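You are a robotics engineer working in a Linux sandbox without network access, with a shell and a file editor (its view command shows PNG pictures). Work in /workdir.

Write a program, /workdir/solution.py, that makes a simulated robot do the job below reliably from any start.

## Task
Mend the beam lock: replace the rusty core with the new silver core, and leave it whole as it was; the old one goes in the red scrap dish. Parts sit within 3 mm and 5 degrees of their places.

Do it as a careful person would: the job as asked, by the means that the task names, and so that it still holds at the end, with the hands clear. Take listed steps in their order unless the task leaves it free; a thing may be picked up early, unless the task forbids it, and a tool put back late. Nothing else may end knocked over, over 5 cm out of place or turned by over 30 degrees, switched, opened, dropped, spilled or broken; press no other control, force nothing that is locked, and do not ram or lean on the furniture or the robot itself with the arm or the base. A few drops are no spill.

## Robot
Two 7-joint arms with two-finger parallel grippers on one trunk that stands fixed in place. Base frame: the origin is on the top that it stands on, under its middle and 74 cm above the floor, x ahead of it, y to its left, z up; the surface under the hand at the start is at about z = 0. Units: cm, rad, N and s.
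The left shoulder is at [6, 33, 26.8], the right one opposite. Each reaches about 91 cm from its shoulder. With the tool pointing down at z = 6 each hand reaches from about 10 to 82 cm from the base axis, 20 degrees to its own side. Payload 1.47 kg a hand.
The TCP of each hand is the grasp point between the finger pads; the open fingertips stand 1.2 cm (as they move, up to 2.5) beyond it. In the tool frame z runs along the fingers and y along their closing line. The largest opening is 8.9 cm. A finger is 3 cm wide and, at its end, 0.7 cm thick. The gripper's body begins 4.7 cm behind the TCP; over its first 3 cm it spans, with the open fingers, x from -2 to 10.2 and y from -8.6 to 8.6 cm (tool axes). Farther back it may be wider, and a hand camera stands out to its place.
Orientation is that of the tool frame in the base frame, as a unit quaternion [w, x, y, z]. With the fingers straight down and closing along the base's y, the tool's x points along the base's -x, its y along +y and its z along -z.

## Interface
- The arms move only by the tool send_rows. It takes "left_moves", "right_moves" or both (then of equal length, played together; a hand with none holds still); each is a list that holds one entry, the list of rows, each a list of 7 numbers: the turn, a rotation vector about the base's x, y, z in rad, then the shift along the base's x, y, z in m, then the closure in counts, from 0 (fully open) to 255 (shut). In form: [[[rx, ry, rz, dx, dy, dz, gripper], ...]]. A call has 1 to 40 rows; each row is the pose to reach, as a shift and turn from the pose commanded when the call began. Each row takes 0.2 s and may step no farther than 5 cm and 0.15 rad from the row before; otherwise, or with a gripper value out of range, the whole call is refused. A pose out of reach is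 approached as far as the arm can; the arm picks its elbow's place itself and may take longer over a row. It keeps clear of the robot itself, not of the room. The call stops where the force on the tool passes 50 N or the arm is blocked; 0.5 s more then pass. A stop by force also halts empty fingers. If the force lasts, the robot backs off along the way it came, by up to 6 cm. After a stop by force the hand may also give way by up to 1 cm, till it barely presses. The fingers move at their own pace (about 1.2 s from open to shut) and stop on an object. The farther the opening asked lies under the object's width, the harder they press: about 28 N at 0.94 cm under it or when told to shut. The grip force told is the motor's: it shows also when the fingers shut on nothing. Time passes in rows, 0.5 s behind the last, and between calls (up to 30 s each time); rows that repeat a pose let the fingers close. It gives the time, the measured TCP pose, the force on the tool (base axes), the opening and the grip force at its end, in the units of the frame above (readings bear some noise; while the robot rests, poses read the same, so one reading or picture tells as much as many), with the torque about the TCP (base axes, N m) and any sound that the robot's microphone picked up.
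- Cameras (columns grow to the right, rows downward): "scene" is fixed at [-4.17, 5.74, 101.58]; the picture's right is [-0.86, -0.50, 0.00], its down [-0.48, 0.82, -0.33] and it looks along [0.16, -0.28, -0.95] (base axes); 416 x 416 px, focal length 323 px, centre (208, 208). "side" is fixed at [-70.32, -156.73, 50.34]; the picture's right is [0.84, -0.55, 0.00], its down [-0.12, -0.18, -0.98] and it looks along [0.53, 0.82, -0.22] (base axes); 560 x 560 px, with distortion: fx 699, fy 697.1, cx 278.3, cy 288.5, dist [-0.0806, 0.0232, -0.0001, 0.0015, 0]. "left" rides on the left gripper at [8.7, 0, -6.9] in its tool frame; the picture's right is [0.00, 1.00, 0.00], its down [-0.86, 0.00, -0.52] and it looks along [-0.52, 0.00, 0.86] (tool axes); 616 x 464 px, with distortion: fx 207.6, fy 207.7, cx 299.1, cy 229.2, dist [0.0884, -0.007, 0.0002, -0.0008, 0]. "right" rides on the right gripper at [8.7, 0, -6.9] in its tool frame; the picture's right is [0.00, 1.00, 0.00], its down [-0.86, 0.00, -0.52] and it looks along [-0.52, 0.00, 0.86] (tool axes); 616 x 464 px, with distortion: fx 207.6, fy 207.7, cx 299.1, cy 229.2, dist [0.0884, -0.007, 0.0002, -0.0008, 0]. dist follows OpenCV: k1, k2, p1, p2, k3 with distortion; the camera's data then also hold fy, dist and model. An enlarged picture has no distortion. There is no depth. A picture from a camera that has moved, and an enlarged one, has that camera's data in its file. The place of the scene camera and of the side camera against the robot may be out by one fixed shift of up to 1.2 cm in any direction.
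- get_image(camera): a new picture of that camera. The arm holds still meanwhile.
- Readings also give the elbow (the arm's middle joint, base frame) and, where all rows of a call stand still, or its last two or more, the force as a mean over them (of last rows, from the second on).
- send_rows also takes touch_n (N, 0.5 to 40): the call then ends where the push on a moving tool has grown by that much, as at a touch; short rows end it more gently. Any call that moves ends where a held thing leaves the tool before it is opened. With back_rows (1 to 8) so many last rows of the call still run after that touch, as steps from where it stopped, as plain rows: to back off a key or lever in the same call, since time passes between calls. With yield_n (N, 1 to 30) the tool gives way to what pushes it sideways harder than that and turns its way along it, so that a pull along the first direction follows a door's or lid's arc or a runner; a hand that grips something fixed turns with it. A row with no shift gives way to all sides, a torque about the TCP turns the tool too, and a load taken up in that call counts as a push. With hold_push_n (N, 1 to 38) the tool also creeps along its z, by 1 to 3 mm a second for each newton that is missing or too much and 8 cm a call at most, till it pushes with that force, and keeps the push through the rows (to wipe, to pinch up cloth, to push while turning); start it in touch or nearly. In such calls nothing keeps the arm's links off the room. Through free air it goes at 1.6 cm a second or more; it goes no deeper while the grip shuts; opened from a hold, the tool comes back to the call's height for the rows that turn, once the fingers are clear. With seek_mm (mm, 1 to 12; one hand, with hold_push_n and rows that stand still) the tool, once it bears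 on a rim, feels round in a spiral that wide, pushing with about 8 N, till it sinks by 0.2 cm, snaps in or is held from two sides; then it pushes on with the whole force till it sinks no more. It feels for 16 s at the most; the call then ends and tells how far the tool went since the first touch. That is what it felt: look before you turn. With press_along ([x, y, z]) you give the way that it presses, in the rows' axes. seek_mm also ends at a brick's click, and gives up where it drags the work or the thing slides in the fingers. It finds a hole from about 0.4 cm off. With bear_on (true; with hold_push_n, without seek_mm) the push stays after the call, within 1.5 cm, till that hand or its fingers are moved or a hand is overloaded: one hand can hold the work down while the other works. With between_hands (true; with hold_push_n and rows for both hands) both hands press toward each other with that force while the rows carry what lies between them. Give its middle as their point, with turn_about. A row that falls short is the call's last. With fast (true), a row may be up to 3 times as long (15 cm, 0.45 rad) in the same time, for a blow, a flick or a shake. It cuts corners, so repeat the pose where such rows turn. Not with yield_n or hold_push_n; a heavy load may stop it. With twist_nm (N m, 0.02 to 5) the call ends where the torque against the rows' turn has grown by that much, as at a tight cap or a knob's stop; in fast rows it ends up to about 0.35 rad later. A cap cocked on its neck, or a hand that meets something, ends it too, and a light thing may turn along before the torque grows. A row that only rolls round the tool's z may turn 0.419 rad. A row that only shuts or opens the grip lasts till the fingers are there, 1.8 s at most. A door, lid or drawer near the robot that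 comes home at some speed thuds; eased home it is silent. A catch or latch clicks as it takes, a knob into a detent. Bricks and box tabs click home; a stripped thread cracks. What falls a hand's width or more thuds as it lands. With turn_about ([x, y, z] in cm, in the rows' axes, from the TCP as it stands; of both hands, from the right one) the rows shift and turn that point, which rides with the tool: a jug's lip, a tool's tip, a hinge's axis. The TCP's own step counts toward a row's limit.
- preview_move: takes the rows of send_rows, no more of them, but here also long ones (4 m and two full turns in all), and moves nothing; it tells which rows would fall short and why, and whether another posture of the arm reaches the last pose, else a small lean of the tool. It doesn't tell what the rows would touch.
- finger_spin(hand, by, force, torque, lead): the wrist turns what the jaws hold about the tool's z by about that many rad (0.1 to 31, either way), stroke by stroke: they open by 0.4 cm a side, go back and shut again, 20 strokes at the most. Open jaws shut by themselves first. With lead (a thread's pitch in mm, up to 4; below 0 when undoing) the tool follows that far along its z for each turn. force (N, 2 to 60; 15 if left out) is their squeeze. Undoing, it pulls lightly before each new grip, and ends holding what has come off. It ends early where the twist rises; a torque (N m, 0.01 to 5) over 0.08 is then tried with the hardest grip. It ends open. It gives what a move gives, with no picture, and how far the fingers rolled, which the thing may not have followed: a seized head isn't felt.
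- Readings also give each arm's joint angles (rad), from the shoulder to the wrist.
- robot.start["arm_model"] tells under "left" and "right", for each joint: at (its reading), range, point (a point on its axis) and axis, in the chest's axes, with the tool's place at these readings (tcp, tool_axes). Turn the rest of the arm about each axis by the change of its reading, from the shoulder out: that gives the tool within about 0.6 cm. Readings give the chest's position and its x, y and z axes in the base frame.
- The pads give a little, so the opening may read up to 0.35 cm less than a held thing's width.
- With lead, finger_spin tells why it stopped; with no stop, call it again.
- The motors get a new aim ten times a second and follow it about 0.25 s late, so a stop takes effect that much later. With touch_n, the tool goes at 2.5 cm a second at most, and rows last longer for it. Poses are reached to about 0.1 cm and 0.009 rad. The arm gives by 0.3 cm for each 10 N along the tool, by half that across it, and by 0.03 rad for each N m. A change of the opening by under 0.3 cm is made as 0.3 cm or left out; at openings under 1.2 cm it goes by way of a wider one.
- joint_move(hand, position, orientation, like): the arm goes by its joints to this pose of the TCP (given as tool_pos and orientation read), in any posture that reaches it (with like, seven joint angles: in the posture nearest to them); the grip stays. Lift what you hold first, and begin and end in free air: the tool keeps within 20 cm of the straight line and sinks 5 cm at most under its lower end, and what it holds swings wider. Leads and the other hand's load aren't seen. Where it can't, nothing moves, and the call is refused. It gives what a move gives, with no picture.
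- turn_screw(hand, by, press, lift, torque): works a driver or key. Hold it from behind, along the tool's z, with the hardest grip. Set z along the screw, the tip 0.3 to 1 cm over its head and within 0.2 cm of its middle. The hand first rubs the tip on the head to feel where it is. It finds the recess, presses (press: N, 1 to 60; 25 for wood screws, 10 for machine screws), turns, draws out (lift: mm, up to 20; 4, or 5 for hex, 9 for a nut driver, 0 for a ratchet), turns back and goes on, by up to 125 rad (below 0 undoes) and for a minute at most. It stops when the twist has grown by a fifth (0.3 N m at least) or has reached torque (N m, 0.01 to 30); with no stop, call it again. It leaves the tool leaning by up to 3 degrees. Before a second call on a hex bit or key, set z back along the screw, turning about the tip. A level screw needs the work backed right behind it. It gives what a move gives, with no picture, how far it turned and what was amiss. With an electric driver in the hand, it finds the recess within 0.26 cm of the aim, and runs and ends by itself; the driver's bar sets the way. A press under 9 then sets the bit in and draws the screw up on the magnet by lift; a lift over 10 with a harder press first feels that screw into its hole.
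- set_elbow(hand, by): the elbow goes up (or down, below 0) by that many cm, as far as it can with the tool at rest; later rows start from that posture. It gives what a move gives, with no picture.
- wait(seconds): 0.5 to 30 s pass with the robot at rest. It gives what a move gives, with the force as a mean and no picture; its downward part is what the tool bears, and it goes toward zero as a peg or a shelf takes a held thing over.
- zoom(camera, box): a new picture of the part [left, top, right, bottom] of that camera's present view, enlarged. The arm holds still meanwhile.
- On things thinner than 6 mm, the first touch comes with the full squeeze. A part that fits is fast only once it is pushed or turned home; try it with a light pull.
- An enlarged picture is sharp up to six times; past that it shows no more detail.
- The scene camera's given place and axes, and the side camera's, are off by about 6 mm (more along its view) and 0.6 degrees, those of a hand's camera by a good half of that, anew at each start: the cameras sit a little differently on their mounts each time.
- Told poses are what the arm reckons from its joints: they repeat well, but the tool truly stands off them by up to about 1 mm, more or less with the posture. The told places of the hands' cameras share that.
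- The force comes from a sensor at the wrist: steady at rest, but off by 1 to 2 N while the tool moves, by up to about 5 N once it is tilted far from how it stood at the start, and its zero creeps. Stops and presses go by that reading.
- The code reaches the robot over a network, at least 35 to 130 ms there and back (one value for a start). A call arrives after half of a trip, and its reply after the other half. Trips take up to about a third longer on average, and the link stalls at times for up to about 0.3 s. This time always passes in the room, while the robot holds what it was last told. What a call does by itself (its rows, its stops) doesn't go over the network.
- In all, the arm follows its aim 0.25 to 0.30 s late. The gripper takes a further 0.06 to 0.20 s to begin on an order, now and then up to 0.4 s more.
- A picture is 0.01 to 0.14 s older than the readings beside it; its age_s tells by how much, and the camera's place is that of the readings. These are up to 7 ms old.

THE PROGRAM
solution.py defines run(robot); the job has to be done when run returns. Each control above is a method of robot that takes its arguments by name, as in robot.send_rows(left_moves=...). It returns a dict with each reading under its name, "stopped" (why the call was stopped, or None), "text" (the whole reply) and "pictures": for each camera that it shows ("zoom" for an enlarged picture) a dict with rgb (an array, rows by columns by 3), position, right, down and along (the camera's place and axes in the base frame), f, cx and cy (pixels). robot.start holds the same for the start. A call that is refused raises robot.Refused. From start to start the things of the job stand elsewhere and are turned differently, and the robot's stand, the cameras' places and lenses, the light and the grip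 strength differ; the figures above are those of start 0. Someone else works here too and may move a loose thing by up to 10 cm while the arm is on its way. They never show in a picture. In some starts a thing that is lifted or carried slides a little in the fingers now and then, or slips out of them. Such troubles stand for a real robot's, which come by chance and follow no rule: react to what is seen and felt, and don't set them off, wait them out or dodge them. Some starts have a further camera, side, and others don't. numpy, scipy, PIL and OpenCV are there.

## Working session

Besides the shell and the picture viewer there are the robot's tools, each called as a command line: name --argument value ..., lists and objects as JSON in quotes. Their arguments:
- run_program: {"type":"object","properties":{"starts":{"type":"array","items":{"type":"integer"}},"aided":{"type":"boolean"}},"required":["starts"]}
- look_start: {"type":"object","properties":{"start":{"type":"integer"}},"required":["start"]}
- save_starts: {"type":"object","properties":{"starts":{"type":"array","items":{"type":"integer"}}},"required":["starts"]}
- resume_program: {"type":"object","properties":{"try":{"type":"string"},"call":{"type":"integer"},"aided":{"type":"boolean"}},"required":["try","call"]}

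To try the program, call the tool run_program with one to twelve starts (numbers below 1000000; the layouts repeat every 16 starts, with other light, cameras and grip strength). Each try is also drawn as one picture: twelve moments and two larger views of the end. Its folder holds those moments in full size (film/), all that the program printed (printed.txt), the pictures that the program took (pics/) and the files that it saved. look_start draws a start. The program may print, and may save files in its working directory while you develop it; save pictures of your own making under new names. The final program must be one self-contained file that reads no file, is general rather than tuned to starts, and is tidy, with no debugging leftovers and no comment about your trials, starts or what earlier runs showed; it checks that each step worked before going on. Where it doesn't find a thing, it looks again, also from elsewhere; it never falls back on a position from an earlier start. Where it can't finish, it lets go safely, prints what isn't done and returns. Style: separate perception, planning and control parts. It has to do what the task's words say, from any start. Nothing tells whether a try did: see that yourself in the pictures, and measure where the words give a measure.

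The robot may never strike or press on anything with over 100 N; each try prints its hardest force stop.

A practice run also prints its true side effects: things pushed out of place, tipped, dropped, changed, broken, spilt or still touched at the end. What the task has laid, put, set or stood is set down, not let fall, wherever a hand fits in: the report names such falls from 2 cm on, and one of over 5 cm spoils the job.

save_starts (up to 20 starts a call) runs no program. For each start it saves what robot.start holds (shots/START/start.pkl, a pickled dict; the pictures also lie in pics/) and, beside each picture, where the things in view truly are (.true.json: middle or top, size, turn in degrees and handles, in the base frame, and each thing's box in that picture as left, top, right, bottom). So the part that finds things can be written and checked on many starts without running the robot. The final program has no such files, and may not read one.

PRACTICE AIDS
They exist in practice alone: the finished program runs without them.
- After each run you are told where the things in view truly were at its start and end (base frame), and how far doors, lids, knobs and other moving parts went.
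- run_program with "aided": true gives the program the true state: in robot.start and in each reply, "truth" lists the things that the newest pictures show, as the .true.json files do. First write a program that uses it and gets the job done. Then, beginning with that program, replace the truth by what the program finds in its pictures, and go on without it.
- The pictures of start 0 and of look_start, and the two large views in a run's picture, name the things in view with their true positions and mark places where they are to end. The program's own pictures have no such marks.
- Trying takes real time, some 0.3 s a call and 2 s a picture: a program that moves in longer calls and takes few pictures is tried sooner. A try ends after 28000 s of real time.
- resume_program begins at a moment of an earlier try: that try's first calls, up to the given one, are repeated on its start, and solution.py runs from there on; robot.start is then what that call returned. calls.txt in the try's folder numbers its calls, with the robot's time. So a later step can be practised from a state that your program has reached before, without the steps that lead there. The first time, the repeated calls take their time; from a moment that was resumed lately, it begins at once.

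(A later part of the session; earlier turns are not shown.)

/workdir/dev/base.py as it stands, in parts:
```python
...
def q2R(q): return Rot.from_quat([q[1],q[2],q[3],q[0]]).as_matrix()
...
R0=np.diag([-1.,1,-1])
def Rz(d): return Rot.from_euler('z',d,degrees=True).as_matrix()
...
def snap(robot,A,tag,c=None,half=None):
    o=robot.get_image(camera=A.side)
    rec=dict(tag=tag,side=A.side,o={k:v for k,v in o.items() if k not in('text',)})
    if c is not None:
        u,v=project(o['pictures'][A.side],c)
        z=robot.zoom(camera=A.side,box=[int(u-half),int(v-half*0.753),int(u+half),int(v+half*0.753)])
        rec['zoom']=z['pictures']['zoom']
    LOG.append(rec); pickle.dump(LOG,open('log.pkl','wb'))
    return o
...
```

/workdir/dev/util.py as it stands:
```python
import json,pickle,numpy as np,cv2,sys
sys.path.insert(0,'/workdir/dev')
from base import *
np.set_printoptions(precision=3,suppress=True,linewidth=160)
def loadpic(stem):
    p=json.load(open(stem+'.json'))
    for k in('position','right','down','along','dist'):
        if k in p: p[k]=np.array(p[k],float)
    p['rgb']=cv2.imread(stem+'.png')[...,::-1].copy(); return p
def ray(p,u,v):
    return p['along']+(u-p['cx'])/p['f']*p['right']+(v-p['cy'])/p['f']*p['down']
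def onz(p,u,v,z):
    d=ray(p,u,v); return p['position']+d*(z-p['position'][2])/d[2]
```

View /workdir/dev/m.png

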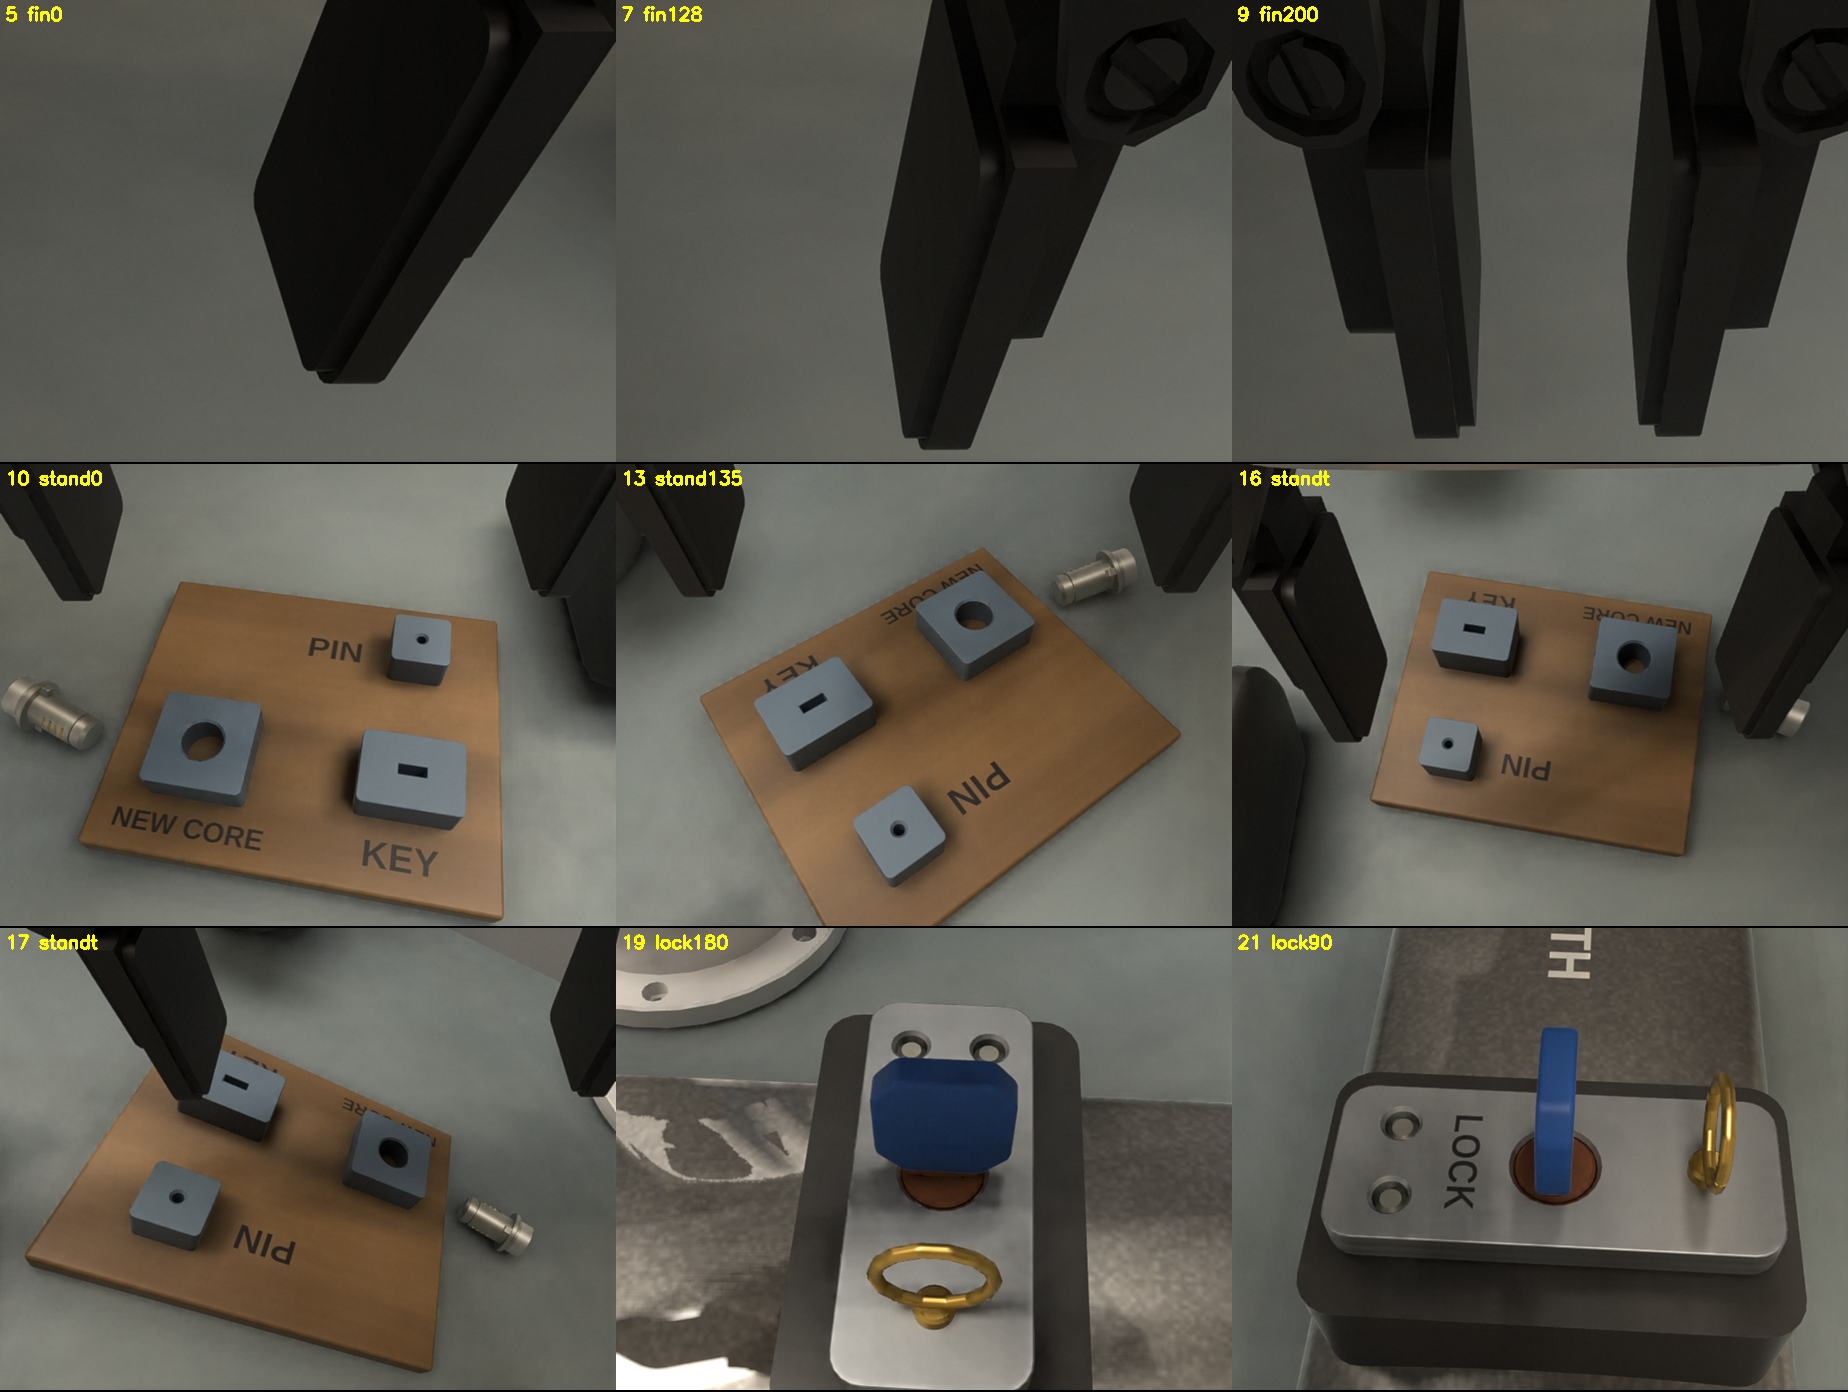

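```bash
cd /workdir; cat > dev/edge.py <<'E'
import sys; sys.path.insert(0,'/workdir/dev')
from util import *
from scipy.optimize import least_squares
class View:
    def __init__(s,pic,delta=np.zeros(6)):
        s.pic=pic; s.img=pic['rgb'].astype(np.float32)
        s.R0=np.array([pic['right'],pic['down'],pic['along']]).T; s.p0=np.array(pic['position'])
        s.set(delta)
    def set(s,d):
        s.R=s.R0@Rot.from_rotvec(d[3:]).as_matrix(); s.p=s.p0+s.R0@d[:3]
    def proj(s,P):
        c=(P-s.p)@s.R
        return c[...,:2]/c[...,2:]*s.pic['f']+[s.pic['cx'],s.pic['cy']]-0.5*PIXOFF
PIXOFF=0
def rrect(cx,cy,a,b,r,z,step=0.15,corners=True):
    P=[];O=[]
    for k in range(4):
        n=np.array([np.cos(k*np.pi/2),np.sin(k*np.pi/2)]); t=np.array([-n[1],n[0]])
        h,l=(a,b) if k%2==0 else (b,a)
        N=NN[(round(step,3),k%2)] if False else 12
        for s in np.linspace(-1,1,N): P.append(n*h+t*s*(l-r)); O.append(n)
        if corners:
            c=n*(h-r)+t*(l-r)
            for an in(0.4,0.785,1.17):
                m=n*np.cos(an)+t*np.sin(an); P.append(c+r*m); O.append(m)
    P=np.array(P)+[cx,cy]; O=np.array(O)
    P=np.c_[P,np.full(len(P),z)]; O=np.c_[O,np.zeros(len(O))]
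    return P,O,np.cross([0,0,1],O)
def circ(cx,cy,r,z,n=24):
    a=np.arange(n)*2*np.pi/n; O=np.c_[np.cos(a),np.sin(a),0*a]
    return O*r+[cx,cy,z],O,np.cross([0,0,1],O)
def line(a,b,o,n=12):
    a=np.array(a,float);b=np.array(b,float)
    P=a+np.linspace(0,1,n)[:,None]*(b-a); T=np.tile((b-a)/np.linalg.norm(b-a),(n,1))
    return P,np.tile(np.array(o,float),(n,1)),T
def cat(*L): return tuple(np.vstack([l[i] for l in L]) for i in range(3))
def search(v,P,O,T,reach,chan=None,sigma=None):
    u=v.proj(P); t=v.proj(P+1e-3*T)-u; t/=np.linalg.norm(t,axis=1)[:,None]
    n=np.c_[t[:,1],-t[:,0]]; n*=np.sign(((v.proj(P+1e-3*O)-u)*n).sum(1))[:,None]
    s=np.arange(-reach-2,reach+2.01,0.5); w=np.array([-2,-1,0,1,2])
    g=u[:,None,None,:]+s[None,:,None,None]*n[:,None,None,:]+w[None,None,:,None]*t[:,None,None,:]
    g=g.reshape(len(u),-1,2).astype(np.float32)
    im=cv2.GaussianBlur(v.img,(0,0),0.8)
    pr=cv2.remap(im,g[...,0],g[...,1],cv2.INTER_LINEAR,borderMode=cv2.BORDER_REPLICATE).reshape(len(u),len(s),5,3).mean(2)
    d=pr[:,2:]-pr[:,:-2]; s=s[1:-1]
    m=np.linalg.norm(d,axis=2) if chan is None else d@np.array(chan,float)
    pk=(m[:,1:-1]>=m[:,:-2])&(m[:,1:-1]>m[:,2:])
    sc=np.where(pk,m[:,1:-1]*np.exp(-0.5*(s[1:-1]/(sigma or reach))**2),-1)
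    k=sc.argmax(1)+1; i=np.arange(len(u))
    a,b,c=m[i,k-1],m[i,k],m[i,k+1]
    off=s[k]+0.5*0.5*(a-c)/np.minimum(a-2*b+c,-1e-6)
    H,W=v.img.shape[:2]
    ok=(sc.max(1)>2.5)&(u[:,0]>4)&(u[:,0]<W-4)&(u[:,1]>4)&(u[:,1]<H-4)
    return u+off[:,None]*n,n,ok
def draw(v,P,q=None,ok=None,scale=2):
    im=cv2.resize(v.pic['rgb'],None,fx=scale,fy=scale,interpolation=cv2.INTER_CUBIC)
    for x in v.proj(P): cv2.circle(im,(int(round((x[0]+.5)*scale-.5)),int(round((x[1]+.5)*scale-.5))),1,(255,0,0),-1)
    if q is not None:
        for x in q[ok]: cv2.circle(im,(int(round((x[0]+.5)*scale-.5)),int(round((x[1]+.5)*scale-.5))),1,(0,255,0),-1)
    return im[::-1,::-1]
def tile(ims,cols,out='/workdir/dev/m.png'):
    h=max(i.shape[0] for i in ims);w=max(i.shape[1] for i in ims)
    W=np.zeros((h*((len(ims)+cols-1)//cols),w*cols,3),np.uint8)
    for j,i in enumerate(ims): W[h*(j//cols):h*(j//cols)+i.shape[0],w*(j%cols):w*(j%cols)+i.shape[1]]=i
    cv2.imwrite(out,W[...,::-1])
def tip(w): return 1.235-4.2039+np.sqrt(5.5**2-(w/2-0.8935)**2)
E
cat > dev/cal1.py <<'E'
from edge import *
L=pickle.load(open('/workdir/runs/005_start0/log.pkl','rb'))
names='dx dy dz rx ry rz sx sy syaw kx ky ka kb px py pa cx cy ca zb zk zp zc bx by'.split()
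x0=dict(dx=0,dy=0,dz=0,rx=0,ry=0,rz=0,sx=19.2,sy=6.6,syaw=-100,kx=3.3,ky=-2,ka=1.7,kb=1.2,px=3.3,py=3,pa=1.0,cx=-3,cy=-2,ca=1.6,zb=1.0,zk=2.3,zp=2.3,zc=2.3,bx=6.5,by=5.5)
def model(x):
    d=dict(zip(names,x))
    P,O,T=cat(rrect(d['kx'],d['ky'],d['ka'],d['kb'],0.4,d['zk'],corners=False),rrect(d['px'],d['py'],d['pa'],d['pa'],0.4,d['zp'],corners=False),rrect(d['cx'],d['cy'],d['ca'],d['ca'],0.4,d['zc'],corners=False),rrect(0,0,d['bx'],d['by'],1,d['zb'],corners=False))
    R=Rz(d['syaw']); return P@R.T+[d['sx'],d['sy'],0],O@R.T,T@R.T
V=[View(r['zoom']) for r in L if r['tag'].startswith('stand')]
x=np.array([x0[n] for n in names],float)
for it,reach in enumerate([16,12,10,6,4,3,2.5]):
    M=model(x); obs=[]
    for v in V:
        v.set(x[:6]); q,n,ok=search(v,*M,reach)
        far=((M[0]-v.p)*M[1]).sum(1)>1.0
        ok[144:]&=far[144:]
        obs.append((q,n,ok))
    def res(x):
        P=model(x)[0]; r=[]
        for v,(q,n,ok) in zip(V,obs):
            v.set(x[:6]); r.append(((v.proj(P)-q)*n).sum(1)[ok])
        return np.concatenate(r)
    s=least_squares(res,x,loss='cauchy',f_scale=max(0.4,reach/5),x_scale='jac'); x=s.x
    print(reach,np.median(abs(s.fun)))
print({n:round(float(a),3) for n,a in zip(names,x)}, np.degrees(x[3:6]))
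M=model(x)
for v in V: v.set(x[:6])
tile([draw(V[i],M[0],obs[i][0],obs[i][2],1) for i in range(9)],3)
E
python3 dev/cal1.py
```

```text
16 0.45054499727262665
12 0.28417702773943093
10 0.2874906694242444
6 0.27237707827390867
4 0.25936320748388264
3 0.2439426174089495
2.5 0.22719227581106904
{'dx': 0.196, 'dy': 0.158, 'dz': 0.077, 'rx': -0.004, 'ry': 0.006, 'rz': 0.007, 'sx': 19.172, 'sy': 6.708, 'syaw': -100.039, 'kx': 3.384, 'ky': -1.991, 'ka': 1.585, 'kb': 1.189, 'px': 3.381, 'py': 2.99, 'pa': 0.987, 'cx': -3.185, 'cy': -1.993, 'ca': 1.588, 'zb': 0.769, 'zk': 2.202, 'zp': 2.198, 'zc': 1.999, 'bx': 6.448, 'by': 5.452} [-0.205  0.335  0.38 ]
```

View /workdir/dev/m.png

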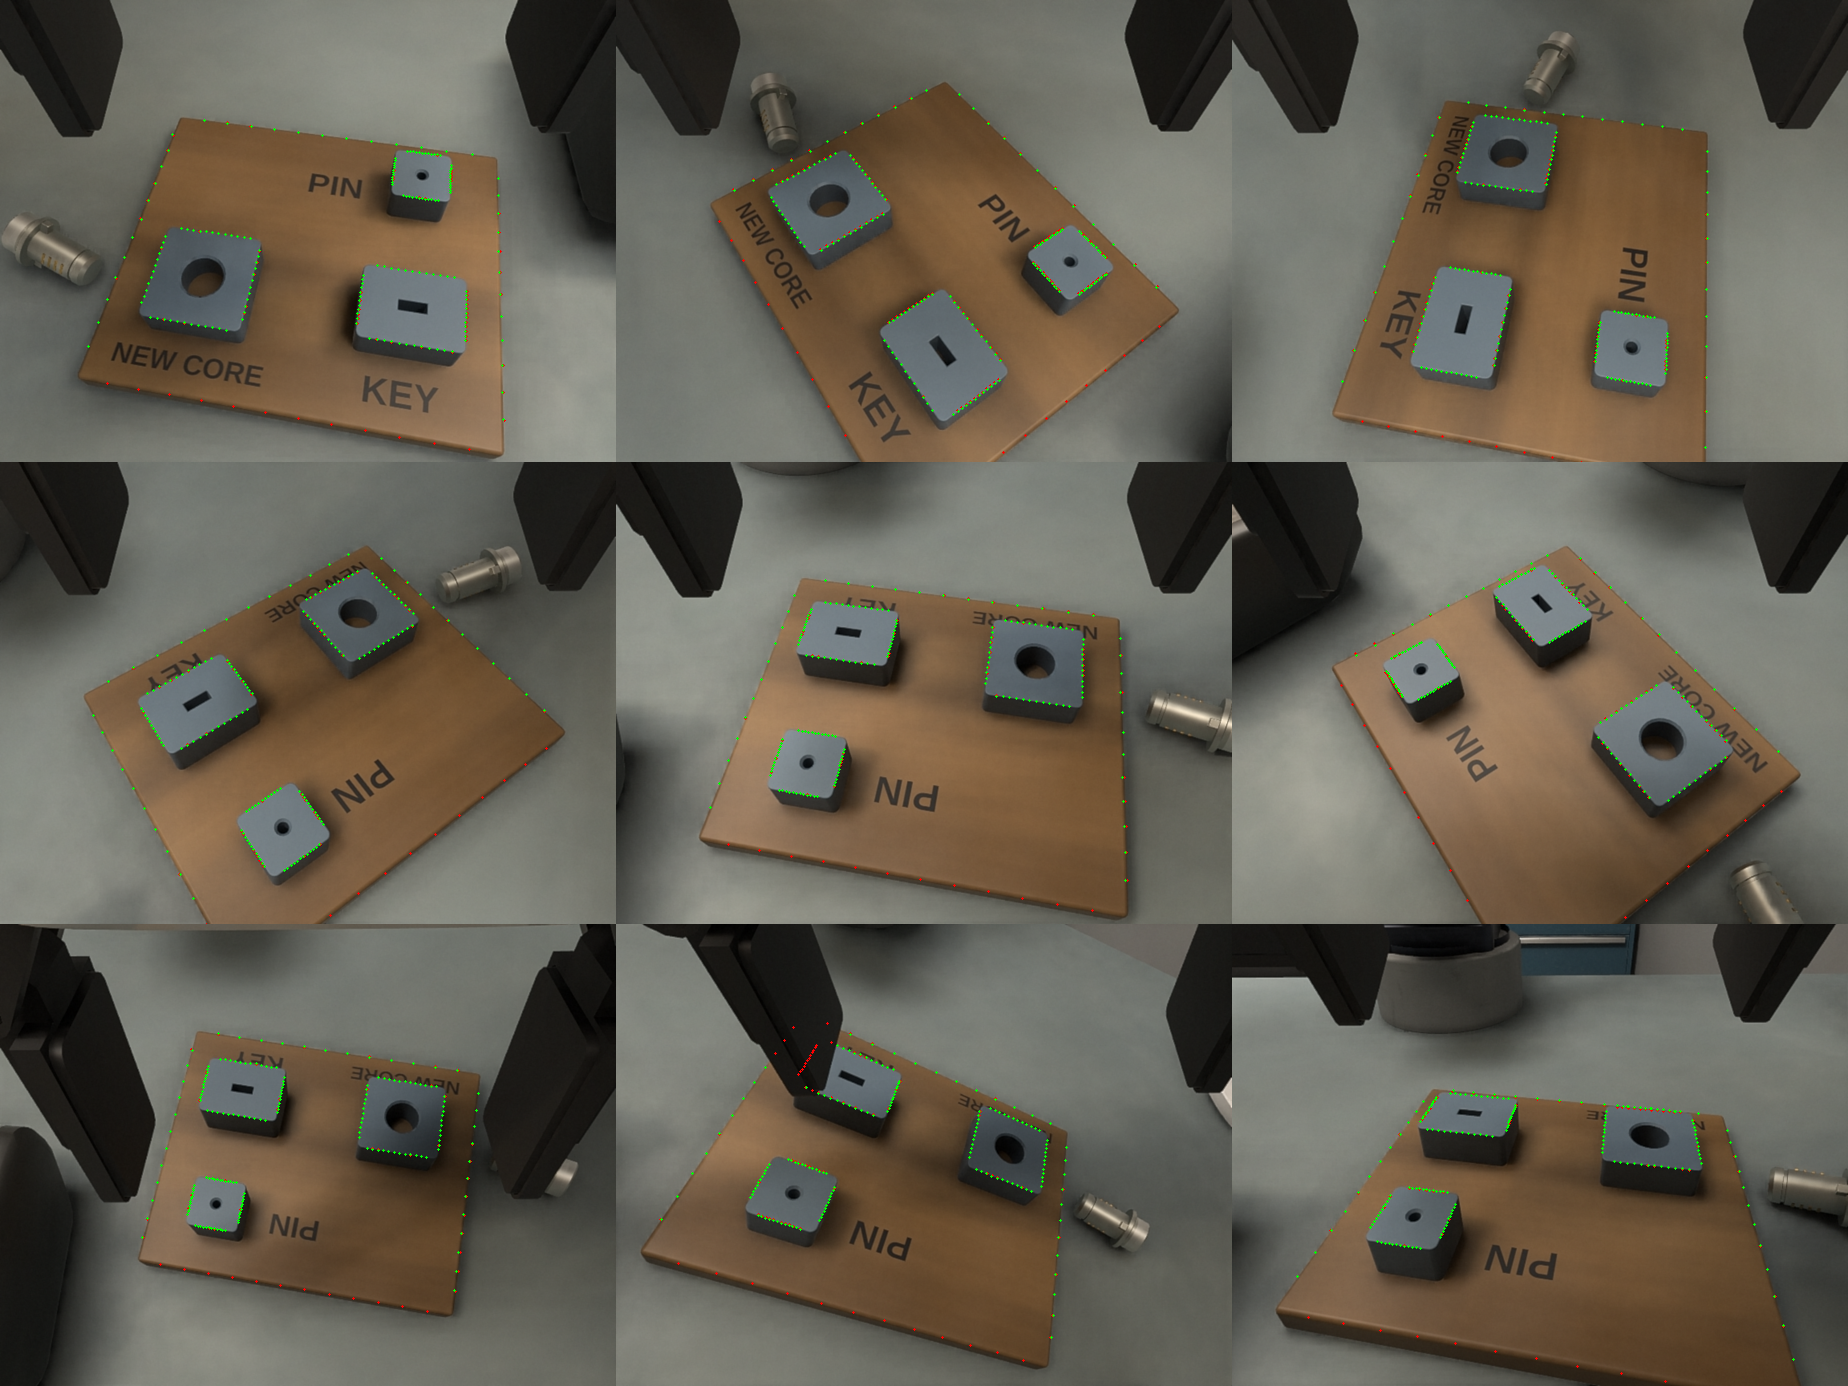

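```bash
cd /workdir; cat > dev/cal2.py <<'E'
from edge import *
L=pickle.load(open('/workdir/runs/005_start0/log.pkl','rb'))
x0=dict(dx=0.196,dy=0.158,dz=0.077,rx=-0.004,ry=0.006,rz=0.007,sx=19.2,sy=6.7,sz=0,syaw=-100,zc=2.1,zb=0.87,bx=6.48,by=5.48,
 lx=23.3,ly=-23.7,lz=8.5,lyaw=-94,pa=1.7,pb=4.2,pr=0.6,hr=0.9,ex=0.75,ey=-3.0,er=0.4)
names=list(x0)
def stand(d):
    P,O,T=cat(rrect(3.4,-2,1.6,1.2,0.4,2.3,corners=False),rrect(3.4,3,1,1,0.4,2.3,corners=False),rrect(-3.2,-2,1.6,1.6,0.4,d['zc'],corners=False),rrect(0,0,d['bx'],d['by'],1,d['zb'],corners=False))
    R=Rz(d['syaw']); return P@R.T+[d['sx'],d['sy'],d['sz']],O@R.T,T@R.T
def plate(d):
    P,O,T=cat(rrect(0,0,d['pa'],d['pb'],d['pr'],0),circ(0,0,d['hr'],0),circ(d['ex'],d['ey'],d['er'],0),circ(-d['ex'],d['ey'],d['er'],0))
    O[60:]*=-1
    R=Rz(d['lyaw']); return P@R.T+[d['lx'],d['ly'],d['lz']],O@R.T,T@R.T
V=[(View(r['zoom']),stand if r['tag'][0]=='s' else plate) for r in L if r['tag'][0] in 'sl']
x=np.array([x0[n] for n in names],float)
for it,reach in enumerate([10,10,6,4,3,2.5]):
    obs=[]
    for v,m in V:
        M=m(dict(zip(names,x)))
        v.set(x[:6]); q,n,ok=search(v,*M,reach,None if m is stand else [-.6,-.6,-.6])
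        far=((M[0]-v.p)*M[1]).sum(1)>1.0
        if m is stand: ok[144:]&=far[144:]
        obs.append((q,n,ok))
    def res(x):
        d=dict(zip(names,x)); Ps={stand:stand(d)[0],plate:plate(d)[0]}; r=[]
        for (v,m),(q,n,ok) in zip(V,obs):
            v.set(x[:6]); r.append(((v.proj(Ps[m])-q)*n).sum(1)[ok])
        r.append([(d['pb']-4.19)*1000])
        return np.concatenate(r)
    s=least_squares(res,x,loss='cauchy',f_scale=max(0.4,reach/5),x_scale='jac'); x=s.x
    print(reach,np.median(abs(s.fun)))
d=dict(zip(names,x))
print({n:round(float(a),4) for n,a in zip(names,x)}, np.degrees(x[3:6]))
for v,m in V: v.set(x[:6])
tile([draw(V[i][0],plate(d)[0],obs[i][0],obs[i][2],1.5) for i in (9,10,11,13)],2)
np.save('/workdir/dev/delta0L.npy',x[:6])
E
python3 dev/cal2.py
```

```text
10 0.4271511131713428
10 0.429346488911861
6 0.41224202762447804
4 0.3893009305962697
3 0.37668012705991316
2.5 0.3631464346173322
{'dx': 0.1857, 'dy': 0.1427, 'dz': 0.0257, 'rx': -0.0033, 'ry': 0.0066, 'rz': 0.007, 'sx': 19.1692, 'sy': 6.7067, 'sz': -0.1394, 'syaw': -100.0199, 'zc': 2.0994, 'zb': 0.8604, 'bx': 6.4834, 'by': 5.4788, 'lx': 23.334, 'ly': -23.6062, 'lz': 8.3287, 'lyaw': -93.1026, 'pa': 1.6891, 'pb': 4.1902, 'pr': 0.5894, 'hr': 0.8502, 'ex': 0.7963, 'ey': -2.9951, 'er': 0.3509} [-0.189  0.377  0.404]
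```

View /workdir/dev/m.png

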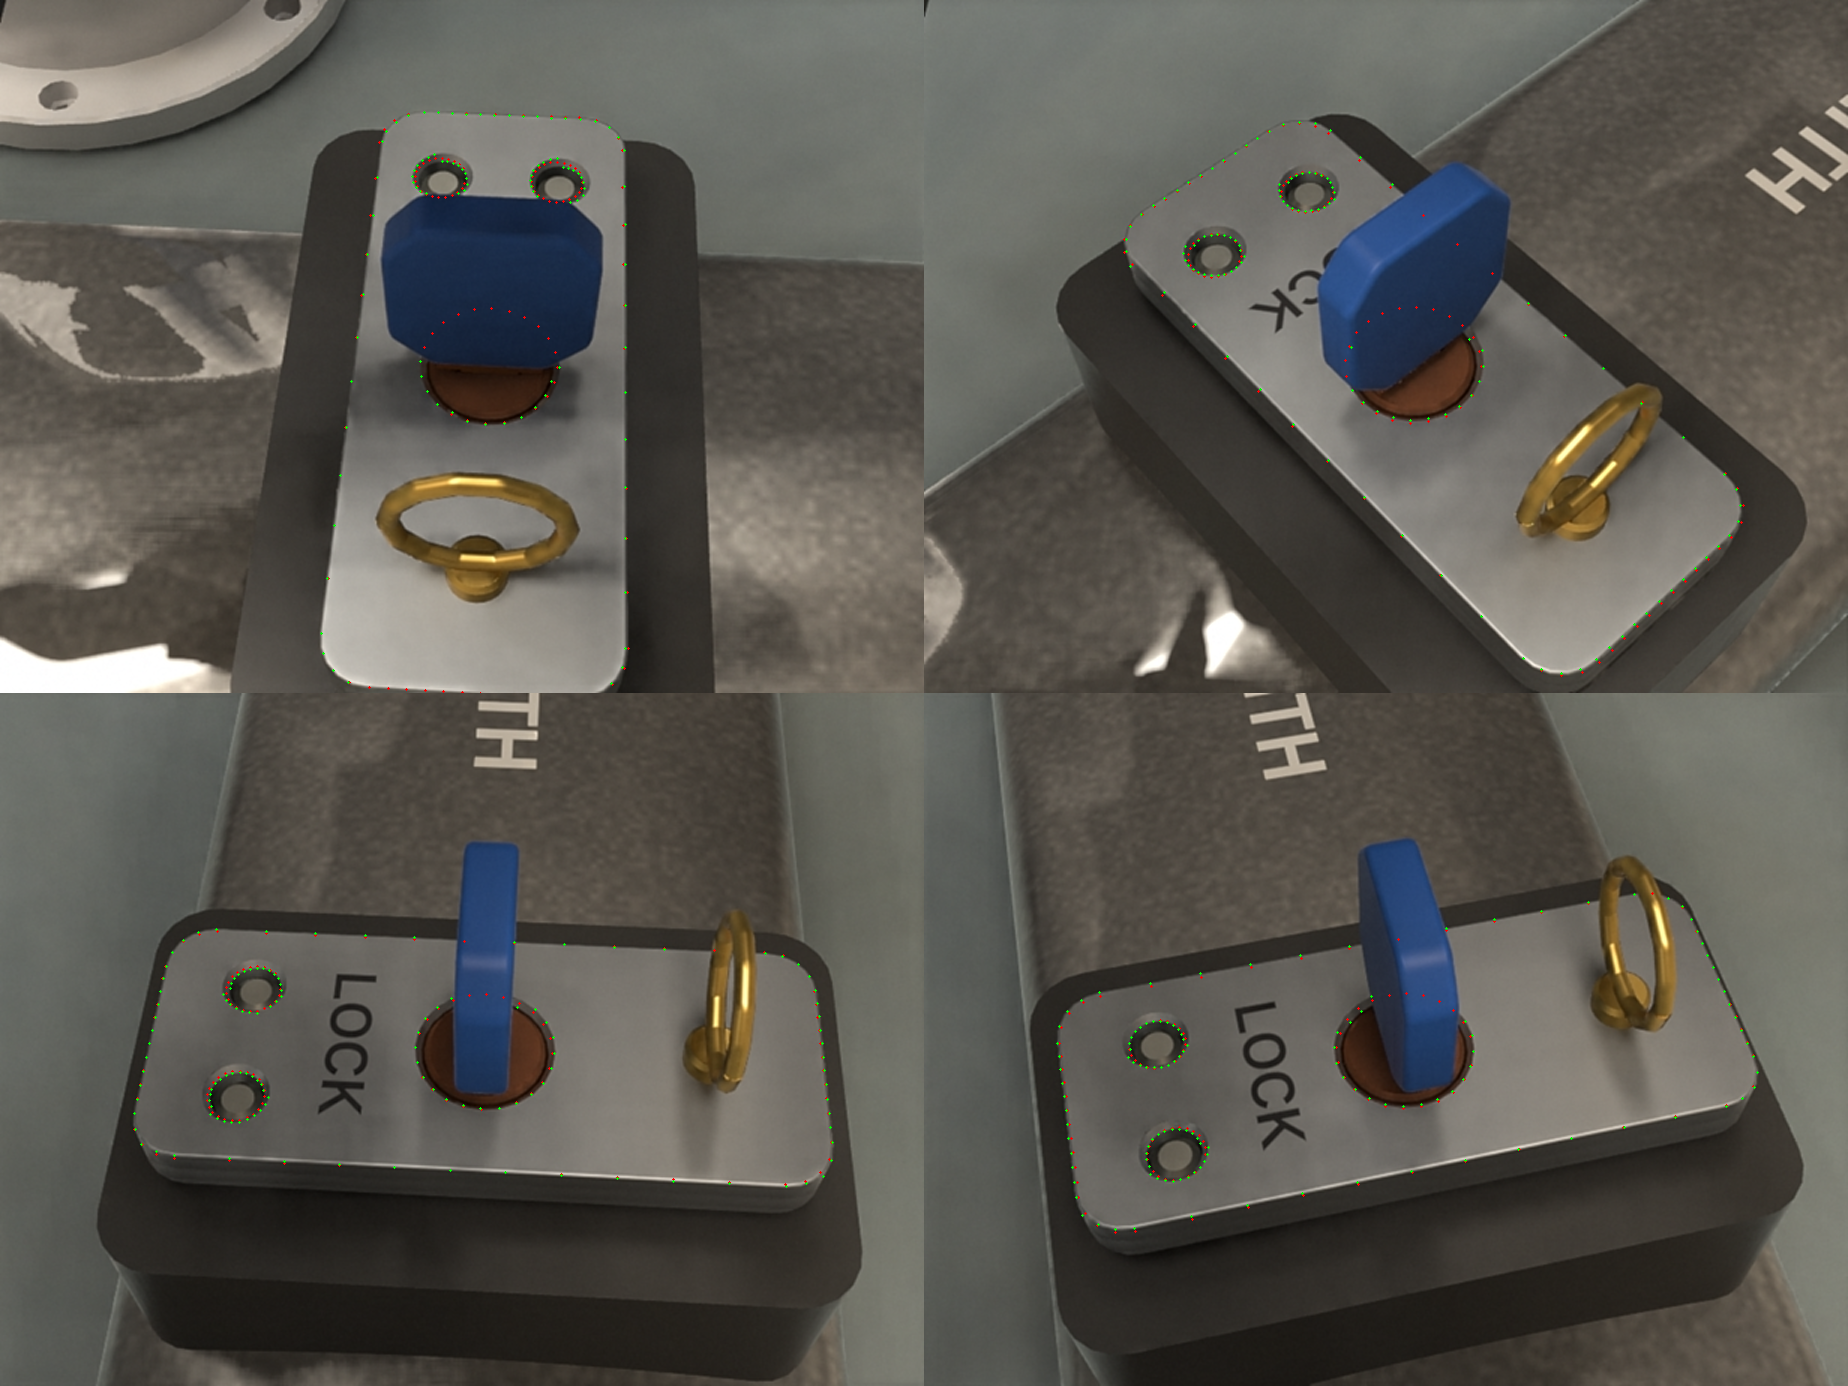

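```bash
cd /workdir; cat > dev/cal3.py <<'E'
from edge import *
L=pickle.load(open('/workdir/runs/005_start0/log.pkl','rb'))
delta=np.load('/workdir/dev/delta0L.npy')
x0=dict(e=0,pf=-1.5,pz=-0.1,b=1.6,tz=0,th=0.7,y0=0,rx=0,ry=0,rz=0,pn=1.5)
names=list(x0)
def fing(d,w):
    t=tip(w); Ls=[]
    for s in(-1,1):
        yi=s*(w/2+d['e'])+d['y0']; yo=s*(w/2+d['th'])+d['y0']
        Ls+=[line([d['pf'],yi,t-2.7],[d['pf'],yi,t-0.5],[0,-s,0],16),
             line([-1.1,yi,t+d['pz']],[1.1,yi,t+d['pz']],[0,-s,0],16),
             line([d['b'],yo,t-0.9],[d['b'],yo,t-0.25],[0,s,0],8),
             line([d['b']-0.05,yo-s*0.12,t+d['tz']-.05],[d['b']-0.05,yo-s*0.38,t+d['tz']-.05],[0,0,1],6)]
    P,O,T=cat(*Ls); R=Rot.from_rotvec([d['rx'],d['ry'],d['rz']]).as_matrix()
    return P@R.T,O@R.T,T@R.T
def world(M,r):
    R=q2R(r['o'][r['side']+'_orientation']); p=np.array(r['o'][r['side']+'_tool_pos'])
    return M[0]@R.T+p,M[1]@R.T,M[2]@R.T
S=[r for r in L if r['tag'][0]=='f' and r['side']=='left']
V=[View(r['zoom'],delta) for r in S]
x=np.array([x0[n] for n in names],float)
W=lambda r:r['o'][r['side']+'_grip_width']
for it,reach in enumerate([20,14,10,6,4,3]):
    obs=[search(v,*world(fing(dict(zip(names,x)),W(r)),r),reach,[.6,.6,.6]) for v,r in zip(V,S)]
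    def res(x):
        d=dict(zip(names,x))
        return np.concatenate([((v.proj(world(fing(d,W(r)),r)[0])-q)*n).sum(1)[ok] for v,r,(q,n,ok) in zip(V,S,obs)]+[[d['rx']*100,d['ry']*100,d['rz']*100,d['pn']-1.5]])
    s=least_squares(res,x,loss='cauchy',f_scale=max(0.4,reach/5)); x=s.x
    print(reach,np.median(abs(s.fun)))
d=dict(zip(names,x))
print({n:round(float(a),4) for n,a in zip(names,x)},[W(r) for r in S])
tile([draw(v,world(fing(d,W(r)),r)[0],o[0],o[2],1) for v,r,o in zip(V,S,obs)],3)
for v,r,(q,n,ok) in zip(V,S,obs):
    e=((v.proj(world(fing(d,W(r)),r)[0])-q)*n).sum(1); e[~ok]=np.nan
    k=0;out=[]
    for m in [16,16,8,6]*2:
        out.append((e[k],e[k+m-1])); k+=m
    print(np.round(out,1).tolist())
E
python3 dev/cal3.py
```

```text
Traceback (most recent call last):
  File "/workdir/dev/cal3.py", line 24, in <module>
    obs=[search(v,*world(fing(dict(zip(names,x)),W(r)),r),reach,[.6,.6,.6]) for v,r in zip(V,S)]
                                                 ~^^^
  File "/workdir/dev/cal3.py", line 22, in <lambda>
    W=lambda r:r['o'][r['side']+'_grip_width']
               ~~~~~~^^^^^^^^^^^^^^^^^^^^^^^^^
KeyError: 'left_grip_width'
```

View /workdir/dev/m.png

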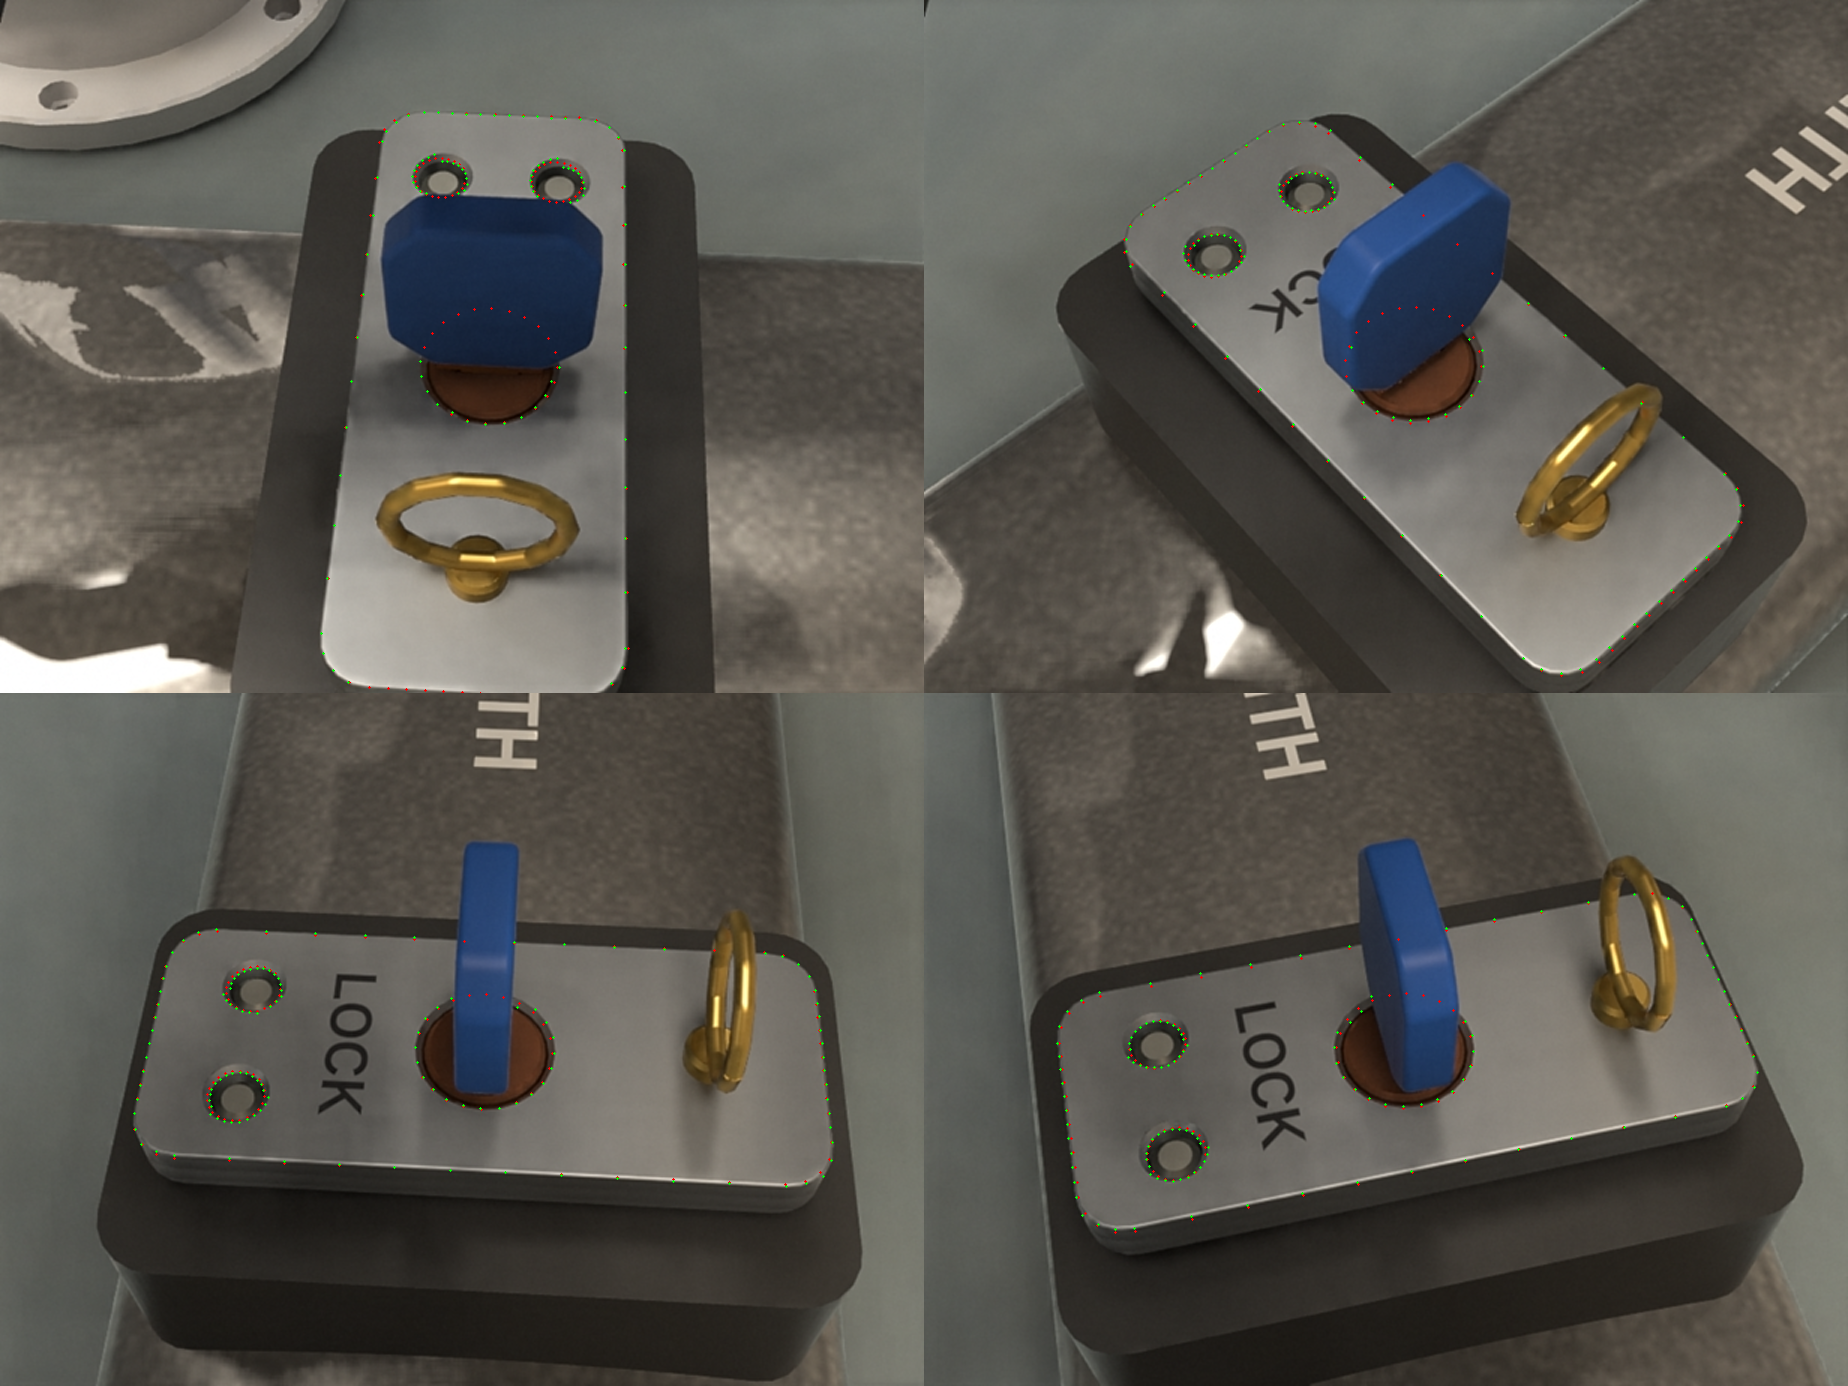

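```bash
cd /workdir; sed -i "s/rec=dict(tag=tag,side=A.side,/rec=dict(tag=tag,side=A.side,last={k:v for k,v in A.last.items() if k not in ('text','pictures')},/" dev/base.py; head -14 runs/005_start0/printed.txt; python3 - <<'E'
import pickle,numpy as np
L=pickle.load(open('runs/005_start0/log.pkl','rb'))
print(L[0]['o'].keys())
for r in L[:10]:
    p=r['zoom']; print(r['tag'],p['position'],p['right'],p['down'],p['along'],p['f'],p['cx'],p['cy'],p['rgb'].shape)
E
```

```text
right go [ 25. -70.  36.] -> [25.09, -69.95, 36.03] F [-0.3, 0.1, 0.1] M [-0.01, -0.04, 0.0] w 8.88 0.1 stop None t 2.9
right go [ 33. -58.  36.] -> [32.97, -58.0, 36.04] F [-0.1, 0.2, -0.1] M [-0.04, -0.02, 0.0] w 8.88 0.2 stop None t 5.3
right go [ 33. -58.  14.] -> [32.94, -58.01, 14.02] F [-0.1, 0.2, -0.1] M [-0.03, -0.02, 0.0] w 8.88 0.1 stop None t 7.1
right go [ 33. -58.  14.] -> [32.94, -58.02, 13.99] F [-0.2, 0.0, -0.1] M [0.0, -0.04, 0.0] w 8.88 0.2 stop None t 9.2
right go [ 33. -58.  14.] -> [32.94, -58.02, 13.99] F [-0.1, 0.1, 0.1] M [-0.02, -0.02, 0.0] w 4.39 0.0 stop None t 12.4
right go [ 33. -58.  14.] -> [32.94, -58.03, 13.99] F [0.0, 0.1, -0.1] M [-0.03, -0.01, 0.0] w 1.88 0.0 stop None t 15.4
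right go [ 33. -58.  36.] -> [33.0, -58.01, 35.96] F [-0.3, -0.1, -0.4] M [0.01, -0.04, 0.0] w 1.88 0.0 stop None t 17.3
right go [ 25. -70.  36.] -> [25.06, -69.95, 36.02] F [-0.3, -0.2, -0.1] M [0.02, -0.05, -0.01] w 1.88 0.2 stop None t 19.7
left go [33. 20. 30.] -> [32.91, 20.02, 29.93] F [0.0, 0.2, 0.1] M [-0.03, 0.0, 0.01] w 8.88 0.1 stop None t 21.8
left go [33. 20. 14.] -> [33.01, 20.06, 14.0] F [0.3, 0.3, 0.1] M [-0.06, 0.05, 0.0] w 8.88 0.1 stop None t 23.2
left go [33. 20. 14.] -> [33.0, 20.06, 14.01] F [0.5, 0.2, 0.0] M [-0.03, 0.07, 0.01] w 8.88 0.1 stop None t 25.3
left go [33. 20. 14.] -> [33.0, 20.06, 14.0] F [0.4, 0.4, 0.0] M [-0.07, 0.05, 0.01] w 4.39 0.0 stop None t 28.5
left go [33. 20. 14.] -> [33.0, 20.06, 14.0] F [0.2, 0.3, 0.1] M [-0.06, 0.03, -0.01] w 1.92 0.0 stop None t 31.6
left go [23.   6.6 10. ] -> [22.89, 6.58, 9.94] F [0.2, 0.2, 0.0] M [-0.02, 0.03, -0.01] w 8.83 0.1 stop None t 33.4
dict_keys(['stopped', 'taken', 'truth', 'pictures'])
fin0 [ 24.27 -58.08  21.  ] [0.0015 1.     0.0011] [ 0.8556 -0.0019  0.5177] [ 5.177e-01  3.000e-04 -8.556e-01] 1002.5 733.9 -86.7 (462, 616, 3)
fin0 [ 24.27 -58.08  21.  ] [0.0016 1.     0.0011] [ 0.8556 -0.0019  0.5177] [ 5.177e-01  2.000e-04 -8.556e-01] 1002.5 -127.4 -86.7 (462, 616, 3)
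fin128 [ 24.27 -58.08  21.  ] [0.0015 1.     0.0012] [ 0.8556 -0.0019  0.5177] [ 5.177e-01  3.000e-04 -8.556e-01] 1004.9 529.2 -84.0 (462, 616, 3)
fin128 [ 24.27 -58.08  21.  ] [0.0016 1.     0.0011] [ 0.8556 -0.0019  0.5177] [ 5.177e-01  3.000e-04 -8.556e-01] 1003.9 82.6 -83.7 (462, 616, 3)
fin200 [ 24.26 -58.08  20.99] [0.0016 1.     0.0011] [ 0.8556 -0.0019  0.5177] [ 5.177e-01  3.000e-04 -8.556e-01] 992.1 303.4 -57.8 (462, 616, 3)
fin0 [24.34 20.11 20.78] [-0.0016  1.     -0.0017] [0.8555 0.0022 0.5177] [ 5.177e-01 -7.000e-04 -8.555e-01] 1003.3 756.3 -100.4 (462, 616, 3)
fin0 [24.34 20.11 20.78] [-0.0016  1.     -0.0017] [0.8555 0.0022 0.5177] [ 5.177e-01 -7.000e-04 -8.555e-01] 1004.0 -128.1 -105.5 (462, 616, 3)
fin128 [24.34 20.11 20.78] [-0.0016  1.     -0.0017] [0.8555 0.0023 0.5177] [ 5.177e-01 -7.000e-04 -8.555e-01] 1005.7 543.2 -98.0 (462, 616, 3)
fin128 [24.34 20.11 20.78] [-0.0016  1.     -0.0017] [0.8555 0.0022 0.5177] [ 5.177e-01 -7.000e-04 -8.555e-01] 1003.9 87.4 -100.0 (462, 616, 3)
fin200 [24.34 20.11 20.77] [-0.0017  1.     -0.0017] [0.8556 0.0023 0.5176] [ 5.176e-01 -6.000e-04 -8.556e-01] 992.1 312.8 -74.1 (462, 616, 3)
```

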